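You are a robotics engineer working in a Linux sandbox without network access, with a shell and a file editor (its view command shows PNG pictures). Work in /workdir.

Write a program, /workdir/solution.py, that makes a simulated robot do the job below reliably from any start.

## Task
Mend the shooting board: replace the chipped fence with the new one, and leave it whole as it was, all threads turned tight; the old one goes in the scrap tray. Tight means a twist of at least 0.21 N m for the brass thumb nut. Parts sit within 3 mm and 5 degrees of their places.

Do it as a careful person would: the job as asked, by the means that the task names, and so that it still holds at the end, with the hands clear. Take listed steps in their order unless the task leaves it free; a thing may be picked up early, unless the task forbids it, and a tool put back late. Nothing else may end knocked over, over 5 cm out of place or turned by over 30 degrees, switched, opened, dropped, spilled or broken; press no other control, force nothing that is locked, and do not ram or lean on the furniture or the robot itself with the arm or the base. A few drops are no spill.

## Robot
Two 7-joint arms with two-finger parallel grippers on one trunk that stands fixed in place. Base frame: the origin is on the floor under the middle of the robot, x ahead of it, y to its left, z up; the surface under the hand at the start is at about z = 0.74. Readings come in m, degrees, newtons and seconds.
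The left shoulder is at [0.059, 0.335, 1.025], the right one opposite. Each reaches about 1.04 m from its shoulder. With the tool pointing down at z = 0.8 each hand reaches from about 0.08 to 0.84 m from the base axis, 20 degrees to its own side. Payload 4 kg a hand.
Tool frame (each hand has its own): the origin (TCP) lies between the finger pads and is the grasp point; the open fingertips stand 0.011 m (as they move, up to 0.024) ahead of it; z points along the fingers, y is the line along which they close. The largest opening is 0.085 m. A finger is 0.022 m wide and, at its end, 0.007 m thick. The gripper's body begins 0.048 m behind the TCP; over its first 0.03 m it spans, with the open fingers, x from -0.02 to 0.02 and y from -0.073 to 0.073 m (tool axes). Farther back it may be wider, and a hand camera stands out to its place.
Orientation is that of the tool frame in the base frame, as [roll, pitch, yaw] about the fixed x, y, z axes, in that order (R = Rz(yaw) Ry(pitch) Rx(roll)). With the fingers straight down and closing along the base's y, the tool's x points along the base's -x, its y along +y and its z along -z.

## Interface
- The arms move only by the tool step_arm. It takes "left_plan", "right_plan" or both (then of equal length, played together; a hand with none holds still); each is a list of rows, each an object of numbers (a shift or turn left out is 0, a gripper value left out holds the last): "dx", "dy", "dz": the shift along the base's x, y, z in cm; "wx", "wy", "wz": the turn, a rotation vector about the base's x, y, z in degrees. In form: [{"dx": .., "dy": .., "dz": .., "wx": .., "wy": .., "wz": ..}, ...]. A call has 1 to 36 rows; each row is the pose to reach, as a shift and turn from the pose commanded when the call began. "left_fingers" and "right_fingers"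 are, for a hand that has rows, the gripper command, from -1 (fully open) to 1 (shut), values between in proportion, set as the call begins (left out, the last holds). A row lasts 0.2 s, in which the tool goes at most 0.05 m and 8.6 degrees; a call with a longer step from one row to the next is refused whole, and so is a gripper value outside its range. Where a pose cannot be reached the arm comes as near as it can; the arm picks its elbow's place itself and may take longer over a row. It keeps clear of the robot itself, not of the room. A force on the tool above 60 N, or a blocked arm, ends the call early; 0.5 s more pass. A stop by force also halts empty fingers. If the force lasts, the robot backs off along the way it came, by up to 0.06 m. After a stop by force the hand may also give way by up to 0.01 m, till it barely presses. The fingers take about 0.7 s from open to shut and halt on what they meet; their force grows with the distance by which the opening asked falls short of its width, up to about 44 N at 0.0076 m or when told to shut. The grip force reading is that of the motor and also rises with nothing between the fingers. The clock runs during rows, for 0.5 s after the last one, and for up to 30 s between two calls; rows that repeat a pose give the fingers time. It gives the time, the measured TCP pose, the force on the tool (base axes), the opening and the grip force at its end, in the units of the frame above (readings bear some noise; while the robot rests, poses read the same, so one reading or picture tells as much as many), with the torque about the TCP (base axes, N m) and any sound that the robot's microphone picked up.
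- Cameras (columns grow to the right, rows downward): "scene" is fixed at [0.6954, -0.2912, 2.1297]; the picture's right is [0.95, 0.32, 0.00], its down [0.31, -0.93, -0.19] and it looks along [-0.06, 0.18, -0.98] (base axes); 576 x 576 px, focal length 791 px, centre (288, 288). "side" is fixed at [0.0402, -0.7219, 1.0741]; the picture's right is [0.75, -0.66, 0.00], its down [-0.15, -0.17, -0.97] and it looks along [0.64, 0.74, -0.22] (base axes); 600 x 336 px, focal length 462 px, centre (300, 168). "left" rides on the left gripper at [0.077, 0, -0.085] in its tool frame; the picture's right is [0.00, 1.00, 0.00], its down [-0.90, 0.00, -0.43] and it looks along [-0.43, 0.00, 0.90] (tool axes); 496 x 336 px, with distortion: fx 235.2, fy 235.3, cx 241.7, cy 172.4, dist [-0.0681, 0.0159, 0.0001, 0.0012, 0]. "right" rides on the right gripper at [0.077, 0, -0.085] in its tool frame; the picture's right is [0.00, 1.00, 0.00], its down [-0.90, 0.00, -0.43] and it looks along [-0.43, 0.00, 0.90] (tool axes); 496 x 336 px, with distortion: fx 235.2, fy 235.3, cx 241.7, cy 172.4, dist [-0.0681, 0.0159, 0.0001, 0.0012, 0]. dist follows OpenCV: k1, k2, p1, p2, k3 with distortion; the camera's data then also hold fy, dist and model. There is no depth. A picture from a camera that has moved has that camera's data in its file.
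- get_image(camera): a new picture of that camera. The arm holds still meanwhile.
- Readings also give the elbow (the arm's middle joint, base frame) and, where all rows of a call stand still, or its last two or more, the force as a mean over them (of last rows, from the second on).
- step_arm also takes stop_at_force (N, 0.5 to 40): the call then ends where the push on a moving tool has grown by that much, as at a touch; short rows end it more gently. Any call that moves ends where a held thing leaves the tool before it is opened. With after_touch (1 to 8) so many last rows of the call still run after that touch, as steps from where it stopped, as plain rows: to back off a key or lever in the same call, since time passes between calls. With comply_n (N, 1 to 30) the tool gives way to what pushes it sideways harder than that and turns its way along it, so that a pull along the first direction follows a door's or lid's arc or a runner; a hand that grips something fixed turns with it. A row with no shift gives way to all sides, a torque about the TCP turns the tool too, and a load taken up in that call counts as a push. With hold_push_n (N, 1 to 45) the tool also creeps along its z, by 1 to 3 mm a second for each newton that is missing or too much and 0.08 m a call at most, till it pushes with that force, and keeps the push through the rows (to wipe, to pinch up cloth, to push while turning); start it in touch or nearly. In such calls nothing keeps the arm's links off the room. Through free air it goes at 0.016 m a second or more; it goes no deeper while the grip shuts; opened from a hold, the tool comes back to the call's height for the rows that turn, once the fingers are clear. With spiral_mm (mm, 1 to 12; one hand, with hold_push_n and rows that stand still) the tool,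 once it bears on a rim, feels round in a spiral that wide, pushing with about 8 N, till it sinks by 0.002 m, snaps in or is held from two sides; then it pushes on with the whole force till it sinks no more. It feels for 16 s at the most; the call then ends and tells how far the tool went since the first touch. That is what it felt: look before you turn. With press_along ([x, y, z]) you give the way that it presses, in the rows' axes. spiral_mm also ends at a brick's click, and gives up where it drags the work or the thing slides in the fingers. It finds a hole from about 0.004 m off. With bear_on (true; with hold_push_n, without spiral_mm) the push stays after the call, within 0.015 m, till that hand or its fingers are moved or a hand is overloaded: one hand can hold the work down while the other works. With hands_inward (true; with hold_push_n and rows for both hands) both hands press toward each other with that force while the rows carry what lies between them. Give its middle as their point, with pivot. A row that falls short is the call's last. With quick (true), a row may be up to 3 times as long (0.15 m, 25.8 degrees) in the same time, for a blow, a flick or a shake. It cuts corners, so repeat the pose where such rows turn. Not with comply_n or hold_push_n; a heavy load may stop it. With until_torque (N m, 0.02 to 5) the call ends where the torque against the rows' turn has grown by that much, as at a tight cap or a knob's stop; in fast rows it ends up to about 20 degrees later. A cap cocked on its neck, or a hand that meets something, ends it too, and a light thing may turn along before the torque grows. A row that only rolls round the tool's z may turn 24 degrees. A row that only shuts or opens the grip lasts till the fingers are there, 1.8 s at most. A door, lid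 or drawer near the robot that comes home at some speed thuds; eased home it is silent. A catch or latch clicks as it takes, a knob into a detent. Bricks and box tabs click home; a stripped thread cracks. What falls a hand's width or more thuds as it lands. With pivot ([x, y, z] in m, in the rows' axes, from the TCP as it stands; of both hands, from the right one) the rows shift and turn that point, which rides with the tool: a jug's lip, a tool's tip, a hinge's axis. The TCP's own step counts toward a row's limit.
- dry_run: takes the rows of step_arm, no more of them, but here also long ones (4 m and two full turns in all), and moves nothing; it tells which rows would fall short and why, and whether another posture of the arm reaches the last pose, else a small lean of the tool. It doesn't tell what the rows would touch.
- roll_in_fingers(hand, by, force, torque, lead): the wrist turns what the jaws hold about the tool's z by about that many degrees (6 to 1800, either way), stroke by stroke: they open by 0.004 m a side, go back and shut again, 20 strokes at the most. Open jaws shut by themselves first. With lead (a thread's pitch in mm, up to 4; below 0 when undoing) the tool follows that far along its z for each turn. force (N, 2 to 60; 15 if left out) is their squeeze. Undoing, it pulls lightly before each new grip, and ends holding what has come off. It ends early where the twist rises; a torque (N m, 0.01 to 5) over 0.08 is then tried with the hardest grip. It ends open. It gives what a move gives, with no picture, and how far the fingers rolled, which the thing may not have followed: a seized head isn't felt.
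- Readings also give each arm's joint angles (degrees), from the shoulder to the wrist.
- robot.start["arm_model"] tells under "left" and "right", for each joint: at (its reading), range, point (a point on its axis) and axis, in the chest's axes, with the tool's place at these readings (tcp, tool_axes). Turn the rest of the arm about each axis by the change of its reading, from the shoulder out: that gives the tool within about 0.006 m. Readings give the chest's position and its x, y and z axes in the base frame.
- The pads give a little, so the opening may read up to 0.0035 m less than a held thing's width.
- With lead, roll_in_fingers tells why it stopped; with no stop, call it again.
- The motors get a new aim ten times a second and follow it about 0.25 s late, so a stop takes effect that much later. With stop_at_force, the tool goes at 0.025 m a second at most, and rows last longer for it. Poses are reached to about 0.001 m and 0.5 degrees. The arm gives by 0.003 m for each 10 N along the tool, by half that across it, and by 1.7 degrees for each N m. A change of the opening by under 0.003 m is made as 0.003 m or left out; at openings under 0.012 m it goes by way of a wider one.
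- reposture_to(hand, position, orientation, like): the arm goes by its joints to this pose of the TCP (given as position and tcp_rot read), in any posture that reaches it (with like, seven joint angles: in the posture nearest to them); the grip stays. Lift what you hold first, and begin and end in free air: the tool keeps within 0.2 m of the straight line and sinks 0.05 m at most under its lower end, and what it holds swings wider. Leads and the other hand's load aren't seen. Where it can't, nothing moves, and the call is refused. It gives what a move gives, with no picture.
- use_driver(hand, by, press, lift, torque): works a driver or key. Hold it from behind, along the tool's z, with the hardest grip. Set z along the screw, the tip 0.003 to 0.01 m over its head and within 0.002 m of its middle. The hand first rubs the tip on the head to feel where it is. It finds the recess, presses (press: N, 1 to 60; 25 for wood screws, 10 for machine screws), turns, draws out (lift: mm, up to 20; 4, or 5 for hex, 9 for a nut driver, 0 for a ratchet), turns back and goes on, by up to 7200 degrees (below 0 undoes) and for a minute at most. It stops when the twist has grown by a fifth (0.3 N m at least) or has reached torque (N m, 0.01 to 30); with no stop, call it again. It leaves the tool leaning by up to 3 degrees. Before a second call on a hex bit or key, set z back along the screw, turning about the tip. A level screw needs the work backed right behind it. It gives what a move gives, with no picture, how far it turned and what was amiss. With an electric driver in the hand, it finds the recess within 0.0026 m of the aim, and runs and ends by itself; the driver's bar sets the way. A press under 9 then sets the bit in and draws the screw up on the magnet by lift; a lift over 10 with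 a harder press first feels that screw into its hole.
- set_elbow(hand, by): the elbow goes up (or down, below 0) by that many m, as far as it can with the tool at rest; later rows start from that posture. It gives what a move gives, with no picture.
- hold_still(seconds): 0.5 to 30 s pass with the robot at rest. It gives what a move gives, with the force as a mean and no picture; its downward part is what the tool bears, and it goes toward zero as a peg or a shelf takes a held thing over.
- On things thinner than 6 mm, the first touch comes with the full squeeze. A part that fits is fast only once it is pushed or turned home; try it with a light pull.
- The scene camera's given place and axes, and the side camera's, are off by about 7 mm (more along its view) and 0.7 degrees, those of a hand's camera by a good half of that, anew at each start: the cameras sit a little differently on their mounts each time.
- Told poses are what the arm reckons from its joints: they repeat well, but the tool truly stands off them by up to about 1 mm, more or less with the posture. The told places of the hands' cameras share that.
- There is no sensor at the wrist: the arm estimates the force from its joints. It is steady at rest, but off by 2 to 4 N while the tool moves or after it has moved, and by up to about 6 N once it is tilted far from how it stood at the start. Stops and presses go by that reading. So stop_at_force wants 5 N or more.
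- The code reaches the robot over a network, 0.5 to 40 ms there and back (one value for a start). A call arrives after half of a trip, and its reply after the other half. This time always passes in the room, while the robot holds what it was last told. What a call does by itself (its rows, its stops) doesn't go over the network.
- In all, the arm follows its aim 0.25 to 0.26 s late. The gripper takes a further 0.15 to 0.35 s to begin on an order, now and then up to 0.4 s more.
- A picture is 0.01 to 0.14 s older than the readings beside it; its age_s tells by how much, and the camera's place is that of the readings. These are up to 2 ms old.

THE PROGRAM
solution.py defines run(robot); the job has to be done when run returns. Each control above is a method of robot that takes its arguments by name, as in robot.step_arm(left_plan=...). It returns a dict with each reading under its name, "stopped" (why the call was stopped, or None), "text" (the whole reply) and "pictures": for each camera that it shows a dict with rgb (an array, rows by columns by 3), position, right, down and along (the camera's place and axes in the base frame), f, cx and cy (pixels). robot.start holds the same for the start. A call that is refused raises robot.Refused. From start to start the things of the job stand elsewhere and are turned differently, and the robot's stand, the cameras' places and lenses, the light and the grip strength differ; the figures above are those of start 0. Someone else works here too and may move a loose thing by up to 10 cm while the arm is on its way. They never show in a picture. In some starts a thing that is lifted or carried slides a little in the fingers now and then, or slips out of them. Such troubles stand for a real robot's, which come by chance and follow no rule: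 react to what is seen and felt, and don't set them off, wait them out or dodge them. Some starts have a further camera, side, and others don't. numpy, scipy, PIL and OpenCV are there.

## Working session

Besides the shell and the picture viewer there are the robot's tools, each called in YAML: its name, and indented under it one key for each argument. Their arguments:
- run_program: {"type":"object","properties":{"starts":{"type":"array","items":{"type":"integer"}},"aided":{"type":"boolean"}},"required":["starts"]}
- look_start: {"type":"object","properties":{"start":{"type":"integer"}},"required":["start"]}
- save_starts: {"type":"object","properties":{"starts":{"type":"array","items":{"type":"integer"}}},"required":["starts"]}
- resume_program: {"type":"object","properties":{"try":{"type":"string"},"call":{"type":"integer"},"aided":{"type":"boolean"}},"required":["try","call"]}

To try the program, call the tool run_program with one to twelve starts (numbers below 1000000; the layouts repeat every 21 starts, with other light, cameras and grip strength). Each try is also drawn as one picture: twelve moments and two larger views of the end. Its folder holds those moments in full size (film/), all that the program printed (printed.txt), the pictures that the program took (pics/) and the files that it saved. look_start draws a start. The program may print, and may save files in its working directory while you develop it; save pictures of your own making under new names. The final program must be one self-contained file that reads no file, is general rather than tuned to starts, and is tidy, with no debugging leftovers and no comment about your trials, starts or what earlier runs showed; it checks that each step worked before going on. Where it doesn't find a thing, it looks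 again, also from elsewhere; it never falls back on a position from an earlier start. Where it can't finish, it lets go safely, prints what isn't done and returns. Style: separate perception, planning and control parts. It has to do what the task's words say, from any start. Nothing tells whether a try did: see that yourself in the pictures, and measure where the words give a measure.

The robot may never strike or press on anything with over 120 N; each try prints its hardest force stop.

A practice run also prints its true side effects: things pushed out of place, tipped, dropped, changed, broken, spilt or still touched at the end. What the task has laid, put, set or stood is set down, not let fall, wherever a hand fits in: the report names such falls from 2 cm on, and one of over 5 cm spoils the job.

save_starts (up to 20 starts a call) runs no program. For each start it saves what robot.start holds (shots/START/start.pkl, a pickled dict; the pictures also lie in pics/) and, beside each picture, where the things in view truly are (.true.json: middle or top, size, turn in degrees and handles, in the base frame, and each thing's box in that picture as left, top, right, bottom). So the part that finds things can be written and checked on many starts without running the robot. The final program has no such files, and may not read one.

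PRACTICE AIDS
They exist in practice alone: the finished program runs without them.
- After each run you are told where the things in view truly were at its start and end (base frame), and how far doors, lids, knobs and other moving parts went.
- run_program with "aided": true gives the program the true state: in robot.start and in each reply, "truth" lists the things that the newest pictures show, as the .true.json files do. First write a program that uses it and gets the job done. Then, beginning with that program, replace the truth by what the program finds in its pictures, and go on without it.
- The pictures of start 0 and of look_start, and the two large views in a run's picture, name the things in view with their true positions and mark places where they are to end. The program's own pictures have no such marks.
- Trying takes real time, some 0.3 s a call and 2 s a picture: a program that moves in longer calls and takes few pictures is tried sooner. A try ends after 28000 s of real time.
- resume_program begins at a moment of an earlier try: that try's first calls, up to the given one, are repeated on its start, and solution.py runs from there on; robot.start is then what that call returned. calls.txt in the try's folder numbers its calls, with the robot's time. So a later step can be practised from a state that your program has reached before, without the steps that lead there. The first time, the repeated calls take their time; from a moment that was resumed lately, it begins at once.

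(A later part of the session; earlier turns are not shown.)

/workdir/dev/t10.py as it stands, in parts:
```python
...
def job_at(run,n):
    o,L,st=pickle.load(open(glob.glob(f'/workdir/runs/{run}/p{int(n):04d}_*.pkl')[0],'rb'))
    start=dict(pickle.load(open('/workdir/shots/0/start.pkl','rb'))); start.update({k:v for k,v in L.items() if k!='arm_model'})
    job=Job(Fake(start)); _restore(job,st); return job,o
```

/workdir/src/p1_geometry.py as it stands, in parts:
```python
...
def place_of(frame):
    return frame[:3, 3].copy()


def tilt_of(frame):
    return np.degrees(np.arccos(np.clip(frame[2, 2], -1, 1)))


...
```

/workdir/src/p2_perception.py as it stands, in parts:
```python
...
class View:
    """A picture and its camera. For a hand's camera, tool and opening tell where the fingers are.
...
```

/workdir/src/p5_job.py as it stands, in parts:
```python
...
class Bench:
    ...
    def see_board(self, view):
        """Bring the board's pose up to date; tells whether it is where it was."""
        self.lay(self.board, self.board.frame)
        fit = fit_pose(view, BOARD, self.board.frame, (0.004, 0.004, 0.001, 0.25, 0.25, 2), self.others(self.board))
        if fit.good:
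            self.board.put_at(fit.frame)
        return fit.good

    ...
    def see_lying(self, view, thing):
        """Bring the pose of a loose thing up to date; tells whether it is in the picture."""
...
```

```bash
cd /workdir && sed -n 305,420p src/p5_job.py
```

```text
                return

    def pick(self, part, goal, suits=lambda grasp: True):
        """Take a part in a suitable grasp with which it can be put at goal, first setting it right if need be."""
        for _ in range(6):
            self.find(part)
            terrain = self.bench.terrain(part)
            for grasp in self.grasps(part) if tilt_of(part.frame) < 12 else ():
                if abs(grasp.grip[0, 3]) < 0.035 and suits(grasp) \
                        and tool_to_place(self.arm, part.kind, goal, grasp.grip, grasp.width, terrain) is not None:
                    self.take(part, grasp)
                    return
            before_board = transform(self.bench.board.frame, (-0.24, self.side * 0.1, 0))
            self.set_right(part, place_of(part.frame) if part.kind is NUT else before_board)
        raise Trouble(f"the {part.kind.name} cannot be taken")

    def spots_for(self, part, wish):
        bench = self.bench
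        reserved = [(NEW_FENCE, bench.board.frame @ bench.new.seat)] + self.bad_spots
        other_hand = (PARKING_X, -self.arm.shoulder[1])
        return (spot for spot in free_spots(part.kind, bench.terrain(part, reserved), bench.board.frame, wish)
                if np.linalg.norm(spot[:2, 3] - other_hand) > 0.27)

    def placement(self, part, grips, spots):
        """The best way to set a part on a spot with one of these (grip, width) pairs: its index and the tool pose."""
        terrain = self.bench.terrain(part)
        for attitude, spot in itertools.product(better_attitudes(part.kind, part.frame), spots):
            frame = part.kind.resting(*place_of(spot), spin("z", yaw_of(spot)) @ attitude)
            for index, (grip, width) in enumerate(grips):
                tool = tool_to_place(self.arm, part.kind, frame, grip, width, terrain)
                if tool is not None:
                    return index, tool
        return None, None

    def set_right(self, part, wish):
        """Bring a part that lies badly one step nearer to lying the right way up, in the open near a point."""
        terrain, options, spots = self.bench.terrain(part), self.grasps(part), self.spots_for(part, wish)
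        if part.kind is NUT:
            spots = turning_spots(self.arm, terrain, spots)
        index, tool = self.placement(part, [(grasp.grip, grasp.width) for grasp in options],
                                     itertools.islice(spots, 4))
        if tool is not None:
            self.take(part, options[index])
            self.put(tool @ inverse(options[index].grip))
            return
        self.snags, plan = [], drag_for(self.arm, part.kind, part.frame, terrain)
        neighbour = self.bench.loose_nut_beside(part)
        if plan is not None:
            self.drag(part, *plan)
        elif neighbour is not None and part.kind is not NUT:
            self.find(neighbour)
            self.set_right(neighbour, transform(self.bench.board.frame, (0.03, 0.1, 0)))
        else:
            raise Trouble(f"there is no getting at the {part.kind.name}")

    def drag(self, part, tool, shift):
        """Draw a part along with the shut fingertips on its top."""
        hand = self.hand
        hand.set_fingers(0.0)
        hand.travel(tool)
        hand.touch_down(raised(tool, -0.015))
        hand.move(raised(hand.aim, hand.lag() - 0.002))
        hand.move(displaced(hand.aim, shift), step=0.004)
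        hand.move(raised(hand.aim, 0.03))
        self.bench.lay(part, displaced(part.frame, shift))

    def tool_for(self, frame):
        """The tool pose that puts the load at this pose, or at one that looks the same."""
        hand = self.hand
        kind, grip, terrain = hand.load.kind, inverse(hand.load.local), self.bench.terrain(hand.load)
        tools = (tool_to_place(self.arm, kind, frame, grip, hand.width, terrain, gap) for gap in (0.002, 0.008))
        return next((tool for tool in tools if tool is not None), self.arm.handiest(kind, frame, grip) @ grip)

    def carry_over(self, frame):
        """Bring the load over this pose, allowing for how it has slid in the fingers. Returns the last view."""
        hand = self.hand
        for _ in range(3):
            goal = self.tool_for(frame)
            hand.travel(goal)
            view = hand.look()
            if self.bench.see_load(view, hand) and is_near(self.tool_for(frame), goal, 0.003, 2):
                break
        return view

    def set_down(self, frame):
        """Lower the load from over this pose until it touches, let go and come away."""
        hand, part, goal = self.hand, self.hand.load, self.tool_for(frame)
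        if not hand.touch_down(raised(goal, -0.008)) or hand.frame[2, 3] > goal[2, 3] + 0.009:
            self.bad_spots.append((part.kind, frame))
            hand.move(raised(hand.aim, 0.02), step=0.01)
            raise Trouble(f"the {part.kind.name} did not come to rest where it should")
        placed = goal @ part.local
        hand.move(raised(hand.aim, hand.lag() - 0.0005))
        hand.release()
        self.bench.lay(part, placed)
        hand.back_off(0.055)
        if not self.bench.see_lying(hand.look(), part):
            part.lose()

    def put(self, frame):
        """Bring the load to this pose and leave it there. A place that the hand does not get to is not tried again."""
        try:
            self.carry_over(frame)
        except FellShort:
            self.bad_spots.append((self.hand.load.kind, frame))
            raise
        self.set_down(frame)

    def lay_aside(self, wish):
        """Set the load down on the free spot nearest to a point."""
        hand, part = self.hand, self.hand.load
        _, tool = self.placement(part, [(inverse(part.local), hand.width)],
                                 itertools.islice(self.spots_for(part, wish), 150))
        if tool is None:
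            raise Trouble(f"there is no room for the {part.kind.name}")
        self.put(tool @ part.local)
```

```bash
cd /workdir && cat dev/t10.py dev/t44.py dev/ed.py dev/sum.sh; ls runs | tail -30
```

```text
import pickle,glob,numpy as np,os,sys
os.chdir('/tmp')
src=''.join(open(f).read() for f in sorted(glob.glob('/workdir/src/p*.py')))+'\nFIRST,LAST,STATE,CALL0=0,99,"",0\n'+open('/workdir/dev/hooks.py').read()
exec(compile(src,'core','exec'))
class Fake:
    Refused=RuntimeError
    def __init__(s,start): s.start=start; s.n=0; s.last=start
def job_at(run,n):
    o,L,st=pickle.load(open(glob.glob(f'/workdir/runs/{run}/p{int(n):04d}_*.pkl')[0],'rb'))
    start=dict(pickle.load(open('/workdir/shots/0/start.pkl','rb'))); start.update({k:v for k,v in L.items() if k!='arm_model'})
    job=Job(Fake(start)); _restore(job,st); return job,o
exec(open('/workdir/dev/t10.py').read())
import sys
run,n=sys.argv[1],sys.argv[2]
job,o=job_at(run,n)
b=job.bench; h=job.right.hand
pic=o['pictures']['right']
view=View(pic,h.mount,h.frame,h.opening,h.table_tone)
fit=fit_pose(view,BOARD,b.board.frame,(0.004,0.004,0.001,0.25,0.25,2),b.others(b.board))
ol=Outline(view,BOARD,fit.frame,b.others(b.board))
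off=view.edge_offsets(ol.pixels,ol.normals,ol.creases,2)
on=np.isfinite(off)&(np.abs(np.nan_to_num(off))<0.9)
for g in (ol.lengthwise,~ol.lengthwise): print(ol.weights[g].sum(),ol.weights[g&on].sum(),g.sum())
print(fit.support, np.sqrt(np.diag(fit.covariance)))
im=cv2.resize(pic['rgb'][...,::-1].copy(),None,fx=2.5,fy=2.5,interpolation=cv2.INTER_CUBIC)
for p,k,l in zip(ol.pixels,on,ol.lengthwise):
    cv2.circle(im,tuple(np.rint((p+0.5)*2.5-0.5).astype(int)),2,((0,255,0) if l else (255,255,0)) if k else ((0,0,255) if l else (255,0,255)),-1)
cv2.imwrite('/workdir/out/a.png',im)
def edit(p, *pairs):
    p='/workdir/src/'+{1:'p1_geometry',2:'p2_perception',3:'p3_planning',4:'p4_control',5:'p5_job'}[p]+'.py' if isinstance(p,int) else p
    s=open(p).read()
    for a,b in pairs:
        assert s.count(a)==1,(p,a,s.count(a))
        s=s.replace(a,b)
    open(p,'w').write(s)
#!/bin/sh
# sum.sh RUNPREFIX: troubles per start, with step and call
for d in /workdir/runs/$1_*; do
  echo "$(basename $d): $(awk '/^====/{step=$0; sub(/^==== /,"",step); sub(/ at call.*/,"",step)} $1 ~ /^[0-9]+$/{n=$1} /^!!!!/{t=$0; sub(/^!!!! /,"",t); printf "[%s @%s %s] ", step, n, t}' $d/log.txt | sed "s/Trouble//g; s/screw on and tighten/tighten/g; s/the //g")"
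done
043_start140
043_start141
043_start142
043_start143
043_start144
043_start145
043_start146
043_start147
044_start146
045_start136
045_start138
045_start139
045_start140
045_start141
045_start143
045_start144
045_start146
046_start144
047_start127
047_start128
047_start129
047_start130
047_start131
047_start132
047_start133
047_start134
047_start137
047_start142
047_start145
047_start147
```

```bash
cd /workdir && cat src/p2_perception.py
```

```text
# ======================================================================================================
# Perception
# ======================================================================================================

# Surfaces as log brightness, log red/green and log green/blue, each less that of the table top.
PALETTE = {
    "table": (0.0, 0.0, 0.0),
    "wood": (0.75, 0.165, 0.34),
    "white": (1.05, 0.02, 0.06),
    "pale": (1.05, 0.08, 0.20),
    "grey": (0.5, 0.075, 0.125),
    "brown": (0.0, 0.30, 0.25),
    "brass": (0.4, 0.23, 0.72),
    "red": (0.1, 0.85, 0.07),
}
GLARING = ("wood", "white", "pale", "brass")    # bright or shiny enough to be overexposed
GAMMA = 2.2
PALETTE_SPREAD = np.array([0.4, 0.05, 0.07])
WORK_AREA = ((0.15, 1.05), (-0.75, 0.6))
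STUD_SPAN = 0.10
STUD_LINE = (0.03, -0.07)    # the middle between the studs, in the board's frame
STUD_TOP = 0.082
BOARD_TOP = 0.032
TRAY_FLOOR = 0.006
PITCH = 0.00125
COLLAR = 0.006               # height of the narrow collar under a thumb nut's head
NUT_TILTS = (0, 46, 90, 180)    # a nut rests upright, on collar and rim, on its rim or upside down


class Kind:
    """A kind of thing: its size and shape, and the turn after which it looks the same (0 if round).

    falls are the attitudes, besides the upright one, in which it is looked for after a fall.
    """

    def __init__(self, name, size, slabs, period, falls=(), middle=None, spacing=0.004):
        self.name, self.period, self.falls = name, period, falls
        self.length, self.width, self.height = size
        self.middle = UP * (middle or self.height / 2)
        self.shape = Shape(slabs, spacing)

    def resting(self, x, y, z, attitude):
        """The pose in this attitude with its middle over (x, y) and its lowest point at z."""
        frame = pose((x, y, 0)) @ attitude @ pose(-self.middle)
        return raised(frame, z - self.lowest_z(frame))

    def lowest_z(self, frame):
        return transform(frame, self.shape.corners)[:, 2].min()


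def drilled_block(name, size, colour):
    holes = [Slab(circle(0.00484, (x, 0), 16), 0, size[2]) for x in (-STUD_SPAN / 2, STUD_SPAN / 2)]
    falls = [spin("y", pitch) @ spin("x", roll)
             for pitch in (0, -12, 12, -25, 25) for roll in (0, 90, -22, 22, -45, 45, -68, 68)]
    return Kind(name, size, [Slab(oblong(*size[:2]), 0, size[2], colour)] + holes, 180, falls[1:], spacing=0.003)


def thumb_nut():
    slabs = [Slab(circle(0.0149), COLLAR, 0.017, "brass"), Slab(circle(0.009, corners=16), 0, COLLAR, "brass", 0.6),
             Slab(circle(0.0044, corners=16), 0, 0.017)]
    falls = [spin("y", 180)] + [spin("z", yaw) @ spin("y", tilt)
                                for tilt in NUT_TILTS[1:3] for yaw in range(0, 360, 30)]
    return Kind("thumb nut", (0.0293, 0.0293, 0.017), slabs, 0, falls, middle=0.0115)


def shooting_board():
    runway = Slab(rectangle(-0.12, -0.06, -0.165, 0.165), 0, 0.02, "white", 0.1)
    deck = Slab(rectangle(-0.06, 0.12, -0.165, 0.165), 0, BOARD_TOP, "wood")
    studs = [Slab(circle(0.004, np.add(STUD_LINE, (x, 0)), 8), BOARD_TOP, STUD_TOP, "grey", 0)
             for x in (-STUD_SPAN / 2, STUD_SPAN / 2)]
    screws = [Slab(circle(0.004, (x, y), 10), BOARD_TOP, BOARD_TOP, weight=0.5)
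              for x in (-0.04, 0.10) for y in (-0.145, 0.145)]
    return Kind("shooting board", (0.24, 0.33, BOARD_TOP), [runway, deck, *studs, *screws], 360)


def scrap_tray():
    walls = [oblong(0.23, 0.007) + (0, side * 0.0565) for side in (-1, 1)]
    walls += [oblong(0.007, 0.106) + (side * 0.1115, 0) for side in (-1, 1)]
    floor = Slab(oblong(0.23, 0.12), 0, TRAY_FLOOR, "red", 0.1)
    return Kind("scrap tray", (0.23, 0.12, 0.032), [floor] + [Slab(wall, 0, 0.032, "red") for wall in walls], 180)


BOARD, TRAY, NUT = shooting_board(), scrap_tray(), thumb_nut()
OLD_FENCE = drilled_block("chipped fence", (0.178, 0.038, 0.024), "grey")
NEW_FENCE = drilled_block("new fence", (0.178, 0.038, 0.024), "pale")
BAR = drilled_block("clamping bar", (0.144, 0.026, 0.014), "brown")
PALM = Slab(oblong(0.04, 0.08), -0.09, -0.055)    # in the tool frame


def fingertip(opening):
    """How far the fingertips stand ahead of the TCP; they swing forward as they close."""
    return np.sqrt(0.0573 ** 2 - (opening / 2 - 0.0054) ** 2) - 0.0328


def finger_slabs(opening):
    """Generous boxes round both fingers, in the tool frame."""
    gap, tip = opening / 2, fingertip(opening)
    slabs = []
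    for depth, inner, outer, back, front in ((0.011, gap, gap + 0.008, tip - 0.038, tip),
                                             (0.008, gap + 0.004, gap + 0.019, -0.06, tip - 0.014),
                                             (0.019, gap / 2 + 0.005, gap + 0.013, -0.08, tip - 0.042),
                                             (0.014, gap, gap + 0.036, -0.06, tip - 0.047),
                                             (0.014, gap, 0.075, -0.09, tip - 0.058)):
        slabs += [Slab(rectangle(-depth, depth, inner, outer), back, front),
                  Slab(rectangle(-depth, depth, -outer, -inner), back, front)]
    return slabs


def coolest_dim_tone(tones):
    """The tone of the table top, which is dim and cooler in colour than anything on it."""
    dim = tones[(tones[..., 0] > np.log(35)) & (tones[..., 0] < np.log(110))]
    if not len(dim):
        return np.array([np.log(60), 0, 0])
    warmth = dim[:, 1] + dim[:, 2]
    return np.median(dim[warmth < np.percentile(warmth, 15) + 0.1], axis=0)


class View:
    """A picture and its camera. For a hand's camera, tool and opening tell where the fingers are.

    Colours are judged against the table's; where the picture shows too little of it, against table_tone.
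    """

    def __init__(self, picture, mount=np.eye(4), tool=None, opening=None, table_tone=None):
        self.rgb = picture["rgb"].astype(np.float32)
        self.told = pose(picture["position"])
        axes = np.column_stack([picture["right"], picture["down"], picture["along"]])
        self.told[:3, :3] = Rotation.from_matrix(axes).as_matrix()
        self.camera = self.told @ mount
        self.focal = np.array([picture["f"], picture.get("fy", picture["f"])])
        self.centre = np.array([picture["cx"], picture["cy"]]) - 0.5
        self.distortion = picture.get("dist", (0, 0, 0, 0, 0))
        self.tool, self.opening = tool, opening
        red, green, blue = np.moveaxis((self.rgb / 255) ** GAMMA, 2, 0)    # blur moves no edge in linear light
        self.opponent = np.dstack([(red + green + blue) / 3, red - green, (red + green) / 2 - blue])
        smooth = cv2.GaussianBlur(self.rgb, (0, 0), 1.0) + 4
        tones = np.log(np.dstack([smooth.mean(axis=2), smooth[..., 0] / smooth[..., 1],
                                  smooth[..., 1] / smooth[..., 2]]))
        self.table_tone = coolest_dim_tone(tones)
        if table_tone is not None and (self.table_tone - table_tone)[1:].sum() > 0.06:
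            self.table_tone = table_tone
        errors = np.array([(tones - self.table_tone - tone) / PALETTE_SPREAD for tone in PALETTE.values()])
        glare = (smooth.max(axis=2) > 245) & np.isin(list(PALETTE), GLARING)[:, None, None]
        errors[glare] = np.maximum(errors[glare], 0) * (0, 1, 1)    # glare only ever takes colour away
        misfits = (errors ** 2).sum(axis=3)
        self.masks = dict(zip(PALETTE, misfits - misfits.min(axis=0) < 1.0))

    def project(self, points):
        local = transform(inverse(self.camera), points)
        depth = np.maximum(local[:, 2], 1e-3)
        x, y = np.clip(local[:, 0] / depth, -2, 2), np.clip(local[:, 1] / depth, -2, 2)
        k1, k2, p1, p2, k3 = self.distortion
        r2 = x * x + y * y
        radial = 1 + r2 * (k1 + r2 * (k2 + r2 * k3))
        return np.column_stack([x * radial + 2 * p1 * x * y + p2 * (r2 + 2 * x * x),
                                y * radial + 2 * p2 * x * y + p1 * (r2 + 2 * y * y)]) * self.focal + self.centre

    def sees(self, points, others=(), border=4):
        """Which points lie in the picture, hidden neither by the gripper nor by others, (kind, pose) pairs."""
        pixels, eye = self.project(points), place_of(self.camera)
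        seen = np.all((pixels > border) & (pixels < np.array(self.rgb.shape[1::-1]) - 1 - border), axis=1)
        if self.tool is not None:
            to_tool = inverse(self.tool)
            local = transform(to_tool, points[seen])
            seen[seen] = ~np.any([slab.blocks(transform(to_tool, eye), local, 0.001)
                                  for slab in (PALM, *finger_slabs(self.opening))], axis=0)
        for kind, frame in others:
            seen &= ~kind.shape.blocks(frame, eye, points, 0.0015)
        return seen

    def colour_at(self, points, colour, others=()):
        """For each point 1 if it has the colour, -1 if it has another, 0 if it cannot be seen."""
        seen = self.sees(points, others, border=1)
        column, row = np.rint(self.project(points[seen])).astype(int).T
        votes = np.zeros(len(points), np.float32)
        votes[seen] = 2.0 * self.masks[colour][row, column] - 1
        return votes

    def edge_offsets(self, pixels, normals, darkening, reach):
        """Distance along each normal to the likeliest edge within reach pixels; NaN where there is none.

        Where darkening is set, only edges count that get darker along the normal.
        """
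        steps = np.arange(-reach - 2, reach + 2.01, 0.5)
        tangents = normals[:, ::-1] * (1, -1)
        profiles = 0
        for aside in (-1, 0, 1):
            grid = ((pixels + aside * tangents)[:, None] + steps[:, None] * normals[:, None]).astype(np.float32)
            profiles = profiles + cv2.remap(self.opponent, grid[..., 0], grid[..., 1], cv2.INTER_CUBIC,
                                            borderMode=cv2.BORDER_REPLICATE) / 3
        slope = (profiles[:, 3:-1] + profiles[:, 4:] - profiles[:, 1:-3] - profiles[:, :-4]) / 3
        to_grey_levels = 255 / GAMMA * np.maximum(profiles[..., 0].mean(axis=1), 0.005) ** (1 / GAMMA - 1)
        strength = np.linalg.norm(slope, axis=2) * to_grey_levels[:, None]
        strength[darkening[:, None] & (slope[..., 0] > 0)] = 0
        before, here, after = strength[:, :-2], strength[:, 1:-1], strength[:, 2:]
        steps = steps[3:-3]
        merit = np.where((here > before) & (here >= after) & (here > 3.0),
                         np.sqrt(here) * np.exp(-(steps / reach) ** 2), 0)
        rows, best = np.arange(len(pixels)), merit.argmax(axis=1)
        before, here, after = before[rows, best], here[rows, best], after[rows, best]
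        offsets = steps[best] + 0.25 * (after - before) / np.maximum(2 * here - before - after, 1e-6)
        return np.where(merit[rows, best] > 0, offsets, np.nan)


class Fit:
    """A fitted pose and its covariance, with the shares of its lengthwise and crosswise outline that lie on
    edges, of its lit faces that have the thing's colour and of its surroundings that have it too."""

    def __init__(self, frame, covariance=np.eye(6), supports=(0.0,), colour=0.0, spill=0.0):
        self.frame, self.covariance, self.colour, self.spill = frame, covariance, colour, spill
        self.support, self.lengthwise_support = min(supports), supports[0]
        self.good = self.support > (0.6 if colour > 0.5 else 0.8)
        self.merit = self.support + 0.5 * (colour - spill)


class Outline:
    """The edge points of a thing that a camera sees, with their pixels, image normals and weights.

    At creases, which shiny brass has not, a shaded face lies beyond the edge along the normal.
    """

    def __init__(self, view, kind, frame, others):
        shape, eye = kind.shape, place_of(view.camera)
        facing = np.einsum("nfk,nk->nf", shape.faces, transform(inverse(frame), eye) - shape.points) > 0
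        keep = facing.any(axis=1) & ~(shape.rounded & facing.all(axis=1)) & (shape.weights > 0)
        points = transform(frame, shape.points[keep])
        keep[keep] = view.sees(points, others) & ~shape.blocks(frame, eye, points, -0.0003)
        facing, sharp, spans = facing[keep], shape.sharp[keep], shape.spans[keep] @ frame[:3, :3].T
        self.points = transform(frame, shape.points[keep])
        self.pixels = view.project(self.points)
        tangents = view.project(self.points + 1e-4 * shape.tangents[keep] @ frame[:3, :3].T) - self.pixels
        normals = tangents[:, ::-1] * (-1, 1) / np.maximum(np.linalg.norm(tangents, axis=1), 1e-9)[:, None]
        breadths = np.column_stack([((view.project(self.points + spans[:, face]) - self.pixels) * normals).sum(axis=1)
                                    for face in (0, 1)])
        upness = shape.faces[keep] @ frame[2, :3]
        lit = facing & (upness > 0.4)
        blurred = sharp & (facing & (np.abs(breadths) > 0.4) & (np.abs(breadths) < 3)).any(axis=1)
        inner = sharp & facing.all(axis=1) & (shape.colours[keep] != "brass")
        faint = inner & (np.ptp(upness, axis=1) < 0.75)    # both faces may be lit alike
        self.weights = shape.weights[keep] * np.where(lit.any(axis=1), 1, 0.3) * np.where(blurred | faint, 0.1, 1)
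        self.creases = inner & ~faint & (np.abs(breadths) >= 3).all(axis=1)
        shaded = breadths[np.arange(len(breadths)), upness.argmin(axis=1)]
        self.normals = normals * np.where(shaded < 0, -1, 1)[:, None]
        self.lengthwise = np.abs(shape.tangents[keep, 0]) > 0.7
        self._kind, self._frame, self._keep, self._lit = kind, frame, keep, lit & sharp[:, None]

    def colour_shares(self, view, others):
        """The shares of the lit faces and of the background next to them that have the thing's colours."""
        shape, frame, eye = self._kind.shape, self._frame, place_of(view.camera)
        rows, faces = np.nonzero(self._lit)
        index = np.flatnonzero(self._keep)[rows]
        inside = transform(frame, shape.points[index] + 0.15 * shape.spans[index, faces])
        beside = transform(frame, shape.points[index] + 0.004 * shape.faces[index, 1 - faces])
        free = ~shape.blocks(frame, eye, eye + 2 * (beside - eye), 0.002)
        shares = []
        for spots, colours in ((inside, shape.colours[index]), (beside[free], shape.colours[index][free])):
            votes = np.concatenate([[]] + [view.colour_at(spots[colours == colour], colour, others)
                                           for colour in set(colours)])
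            shares.append((votes > 0).sum() / max((votes != 0).sum(), 4))
        return shares


def fit_pose(view, kind, guess, spread, others=(), reaches=(10, 7, 5, 3, 2, 2)):
    """Move a thing from guess until its outline lies on the picture's edges.

    spread is how far the guess may be off: along and about the thing's own x, y and z.
    """
    axes = np.kron(np.eye(2), guess[:3, :3].T)
    prior = axes.T @ np.diag(1 / np.square(spread)) @ axes
    frame = guess
    for reach in reaches:
        outline = Outline(view, kind, frame, others)
        points, weights = outline.points, outline.weights
        if len(points) < 12:
            return Fit(frame)
        offsets = view.edge_offsets(outline.pixels, outline.normals, outline.creases, reach)
        found, offsets = np.isfinite(offsets), np.nan_to_num(offsets)
        pull = np.column_stack([((view.project(points + 1e-5 * axis) - outline.pixels) * outline.normals).sum(axis=1)
                                for axis in np.eye(3)]) / 1e-5
        jacobian = np.hstack([pull, np.radians(np.cross(points - place_of(frame), pull))])
        step, strayed = np.zeros(6), difference(frame, guess)
        for scale in (reach / 2, reach / 4, reach / 6):
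            trust = found * weights / (1 + ((offsets - jacobian @ step) / scale) ** 2) ** 2 / (reach / 3) ** 2
            covariance = np.linalg.inv(jacobian.T @ (trust[:, None] * jacobian) + prior)
            step = covariance @ (jacobian.T @ (trust * offsets) - prior @ strayed)
        frame = displaced(frame, step)
    on_edge = found & (np.abs(offsets - jacobian @ step) < 0.9)
    groups = (outline.lengthwise, ~outline.lengthwise) if kind.period else (weights > 0,)
    supports = [weights[on_edge & group].sum() / max(weights[group].sum(), 6.0) for group in groups]
    return Fit(frame, covariance, supports, *outline.colour_shares(view, others))


def best_fit(fits):
    return max(fits, key=lambda fit: fit.merit, default=Fit(None))


def in_line_with_its_like(view, kind, points, others):
    """Which points are seen in line with another thing of the same size, which is not to be taken for this one."""
    eye, in_line = place_of(view.camera), np.zeros(len(points), bool)
    for other, frame in others:
        if other.length == kind.length:
            in_line |= other.shape.blocks(frame, eye, 2 * points - eye, 0.002)
    return in_line


def likely_places(view, kind, top, others, count=3):
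    """Positions and yaws, best first, where the colours at this height match a thing seen from above."""
    cell = 0.004 if kind.width > 0.1 else 0.002
    xs, ys = np.arange(*WORK_AREA[0], cell), np.arange(*WORK_AREA[1], cell)
    grid = np.stack(np.meshgrid(xs, ys, [top], indexing="ij"), axis=-1).reshape(-1, 3)
    slabs = [slab for slab in kind.shape.solids if slab.weight > 0]
    votes = {}
    for colour in {slab.colour for slab in slabs}:
        vote = view.colour_at(grid, colour)
        vote[vote > 0] *= ~in_line_with_its_like(view, kind, grid[vote > 0], others)
        votes[colour] = vote.reshape(len(xs), len(ys))
    half = int(np.hypot(kind.length, kind.width) / 2 / cell) + 6
    best, best_yaw = np.full((len(xs), len(ys)), -np.inf), np.zeros((len(xs), len(ys)))
    for yaw in np.arange(0, max(kind.period, 1), 5.0):
        score = 0
        for colour, vote in votes.items():
            inside = np.zeros((2 * half + 1, 2 * half + 1), np.uint8)
            for slab in slabs:
                corners = slab.polygon @ spin("z", yaw)[:2, :2].T / cell + half
                if slab.colour == colour:
                    cv2.fillConvexPoly(inside, np.rint(corners[:, ::-1] * 16).astype(np.int32), 1, shift=4)
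            around = cv2.dilate(inside, np.ones((9, 9), np.uint8)) - inside
            kernel = (inside / inside.sum() - 0.5 * around / around.sum()).astype(np.float32)
            score = score + cv2.filter2D(vote, -1, kernel, borderType=cv2.BORDER_CONSTANT) / len(votes)
        best_yaw[score > best] = yaw
        best = np.maximum(best, score)
    places = []
    while len(places) < count and best.max() > max(0.1, 0.6 * places[0][2] if places else 0):
        i, j = np.unravel_index(best.argmax(), best.shape)
        places.append((np.array([xs[i], ys[j], top]), best_yaw[i, j], best.max()))
        best[np.hypot(*np.meshgrid(xs - xs[i], ys - ys[j], indexing="ij")) < max(kind.width, kind.length / 2)] = 0
    return [place[:2] for place in places]


def resting_like(kind, frame, eye, terrain):
    """The pose of rest that looks most like this one from eye. On a stud or a brink the height stays as seen."""
    if kind is NUT:
        tilt = min(NUT_TILTS, key=lambda rest: abs(rest - tilt_of(frame)))
        attitude = spin("z", bearing(frame[:, 2])) @ spin("y", tilt)
    else:
        attitude = spin("z", yaw_of(frame)) @ spin("x", 90 * (abs(frame[2, 1]) > abs(frame[2, 2])))
    middle, rest = transform(frame, kind.middle), turned_about(frame, kind.middle, attitude)
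    low, high = (terrain.heights([middle], margin)[0] for margin in (-0.005, 0.003))
    return displaced(rest, (middle - eye) / (middle - eye)[2] * (low - kind.lowest_z(rest)) * (low == high))


def hovers(kind, frame, terrain):
    """Whether a part, from its middle to either end, has nothing near enough under it to prop it up."""
    points, along, margin = transform(frame, kind.shape.points), kind.shape.points[:, 0], kind.width / 2
    return min(terrain.rise_for(points[side * along > -margin], margin) for side in (-1, 1)) < -0.012


def settled(view, kind, fit, others):
    """The fit made again for a part at rest on what is under it, unless the part is seen to be propped up."""
    if not kind.falls:
        return fit
    eye, terrain = place_of(view.camera), Terrain(others)
    guess = resting_like(kind, fit.frame, eye, terrain)
    rest = fit_pose(view, kind, guess, np.repeat([0.002, 0.5], 3), others, reaches=(5, 3, 2, 2))
    sunk = transform(fit.frame, kind.middle)[2] < transform(guess, kind.middle)[2] - 0.004
    if sunk or hovers(kind, fit.frame, terrain) or rest.merit > fit.merit - 0.12:
        rest.frame = resting_like(kind, rest.frame, eye, terrain)
        return rest
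    if kind is not NUT and fit.frame[2, 2] < 0:    # a block is the same either way up
        fit.frame = fit.frame @ pose(kind.middle) @ spin("x", 180) @ pose(-kind.middle)
    return fit


def discover(view, kind, others, hints=()):
    """Search a picture for a thing, however it may lie: where its colour shows, and at the places of hints.

    Returns the best fit.
    """
    eye, terrain = place_of(view.camera), Terrain(others)

    def is_plausible(fit):
        middle = transform(fit.frame, [kind.middle])
        if kind.falls and (terrain.rise_for(middle, -0.004) > 0.008 or hovers(kind, fit.frame, terrain)):
            return False
        return fit.colour > 0.3 and not in_line_with_its_like(view, kind, middle, others)[0]

    turn = 15 if kind is NUT else 6 if kind.falls else 1
    spread = (0.008, 0.008, 0.008, turn, turn, max(turn, 4))
    spots = [(*transform(hint, kind.middle)[:2], kind.lowest_z(hint), yaw_of(hint)) for hint in hints]
    for point, yaw in likely_places(view, kind, TABLE_Z + kind.height + 0.015 * bool(kind.falls), others):
        for height in (0, BOARD_TOP, 0.056, STUD_TOP)[:4 if kind.falls else 1]:
            x, y, _ = eye + (point - eye) * (TABLE_Z + height + kind.height - eye[2]) / (point[2] - eye[2])
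            if terrain.heights([(x, y)], kind.length / 2)[0] > TABLE_Z + height - 0.015:
                spots.append((x, y, TABLE_Z + height, yaw))
    fits = []
    for attitudes in ([np.eye(4)], kind.falls):
        guesses = [kind.resting(x, y, z, spin("z", yaw) @ attitude) for x, y, z, yaw in spots for attitude in attitudes]
        pairs = [(fit_pose(view, kind, guess, spread, others), guess) for guess in guesses]
        pairs.sort(key=lambda pair: -pair[0].lengthwise_support)
        fits += [fit for fit, _ in pairs]
        fits += [fit_pose(view, kind, guess @ pose((share * kind.length, 0, 0)), spread, others)
                 for _, guess in pairs[:3] for share in (-0.08, -0.04, 0.04, 0.08)]
        best = best_fit(filter(is_plausible, fits))
        if best.support > 0.9 and best.colour > 0.8:
            break
    return best if best.frame is None else settled(view, kind, best, others)


def calibrate_mount(views, fits):
    """How a hand's camera really sits, from the board's fitted pose in views from several sides.

    Returns the correction to the camera's told pose, the board's pose and the largest misfit left.
    """
    noise = np.diag(np.repeat([0.0005, 0.1], 3) ** 2)
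    sightings = [(view.told, inverse(view.camera) @ fit.frame, np.linalg.cholesky(9 * fit.covariance + noise))
                 for view, fit in zip(views, fits)]

    def unpack(values):
        return displaced(np.eye(4), values[:6]), level(values[6], values[7], TABLE_Z, values[8])

    def misfits(values):
        mount, board = unpack(values)
        errors = [np.linalg.solve(spread, difference(told @ mount @ seen, board)) for told, seen, spread in sightings]
        return np.concatenate(errors + [values[:6] / np.repeat([0.005, 0.5], 3)])

    first = best_fit(fits).frame
    start = np.concatenate([np.zeros(6), first[:2, 3], [yaw_of(first)]])
    result = least_squares(misfits, start, x_scale=[0.001] * 3 + [0.1] * 3 + [0.001, 0.001, 0.1], loss="soft_l1",
                           f_scale=2)
    return *unpack(result.x), np.abs(result.fun[:-6]).max()
```

```bash
cd /workdir && python3 dev/t44.py 047_start130 349 && cat > dev/t62.py <<'E'
exec(open('/workdir/dev/t10.py').read())
import sys,time
run,n=sys.argv[1],sys.argv[2]
job,o=job_at(run,n)
b=job.bench; h=job.right.hand
view=View(o['pictures']['right'],h.mount,h.frame,h.opening,h.table_tone)
for t in b.things: print(t.kind.name,t.lost,t.fitted,'board' if t.carrier is b.board else 'hand' if t.carrier else None,np.round(place_of(t.frame),4))
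print('board',b.see_board(view))
for t in b.things:
    if t.carrier is b.board and not t.fitted:
        t0=time.time(); ok=b.see_lying(view,t); print(t.kind.name,ok,np.round(place_of(t.frame),4),round(tilt_of(t.frame),1),round(time.time()-t0,1))
print('board',b.see_board(view))
E
python3 dev/t62.py 047_start130 349; python3 dev/t62.py 047_start130 563
```

```text
53.1 22.1 66
84.0 84.0 86
0.416195856873823 [9.27840465e-05 3.17902488e-04 2.66992934e-04 1.67455238e-01
 2.15751617e-01 4.37923741e-02]
shooting board False False None [0.5906 0.034  0.74  ]
scrap tray False False None [0.5961 0.296  0.74  ]
chipped fence False False None [0.5959 0.296  0.746 ]
new fence False False hand [ 0.6207 -0.0363  0.8556]
clamping bar False False board [ 0.6202 -0.1021  0.7722]
thumb nut False False board [0.5808 0.0343 0.7723]
thumb nut False False board [0.6508 0.0347 0.7724]
board False
clamping bar True [ 0.6216 -0.1174  0.772 ] 0.0 0.8
thumb nut True [0.5771 0.0356 0.772 ] 0.0 0.0
thumb nut True [0.6475 0.0362 0.772 ] 0.0 0.0
board True
shooting board False False None [0.5906 0.034  0.74  ]
scrap tray False False None [0.5961 0.296  0.74  ]
chipped fence False False None [0.5959 0.296  0.746 ]
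new fence False False hand [ 0.6208 -0.0365  0.8554]
clamping bar False False board [ 0.6202 -0.1021  0.7722]
thumb nut False False board [0.5808 0.0343 0.7723]
thumb nut False False board [0.6508 0.0347 0.7724]
board False
clamping bar True [ 0.6221 -0.1174  0.772 ] 0.0 0.8
thumb nut True [0.5776 0.0359 0.772 ] 0.0 0.0
thumb nut True [0.6481 0.0363 0.772 ] 0.0 0.0
board True
```

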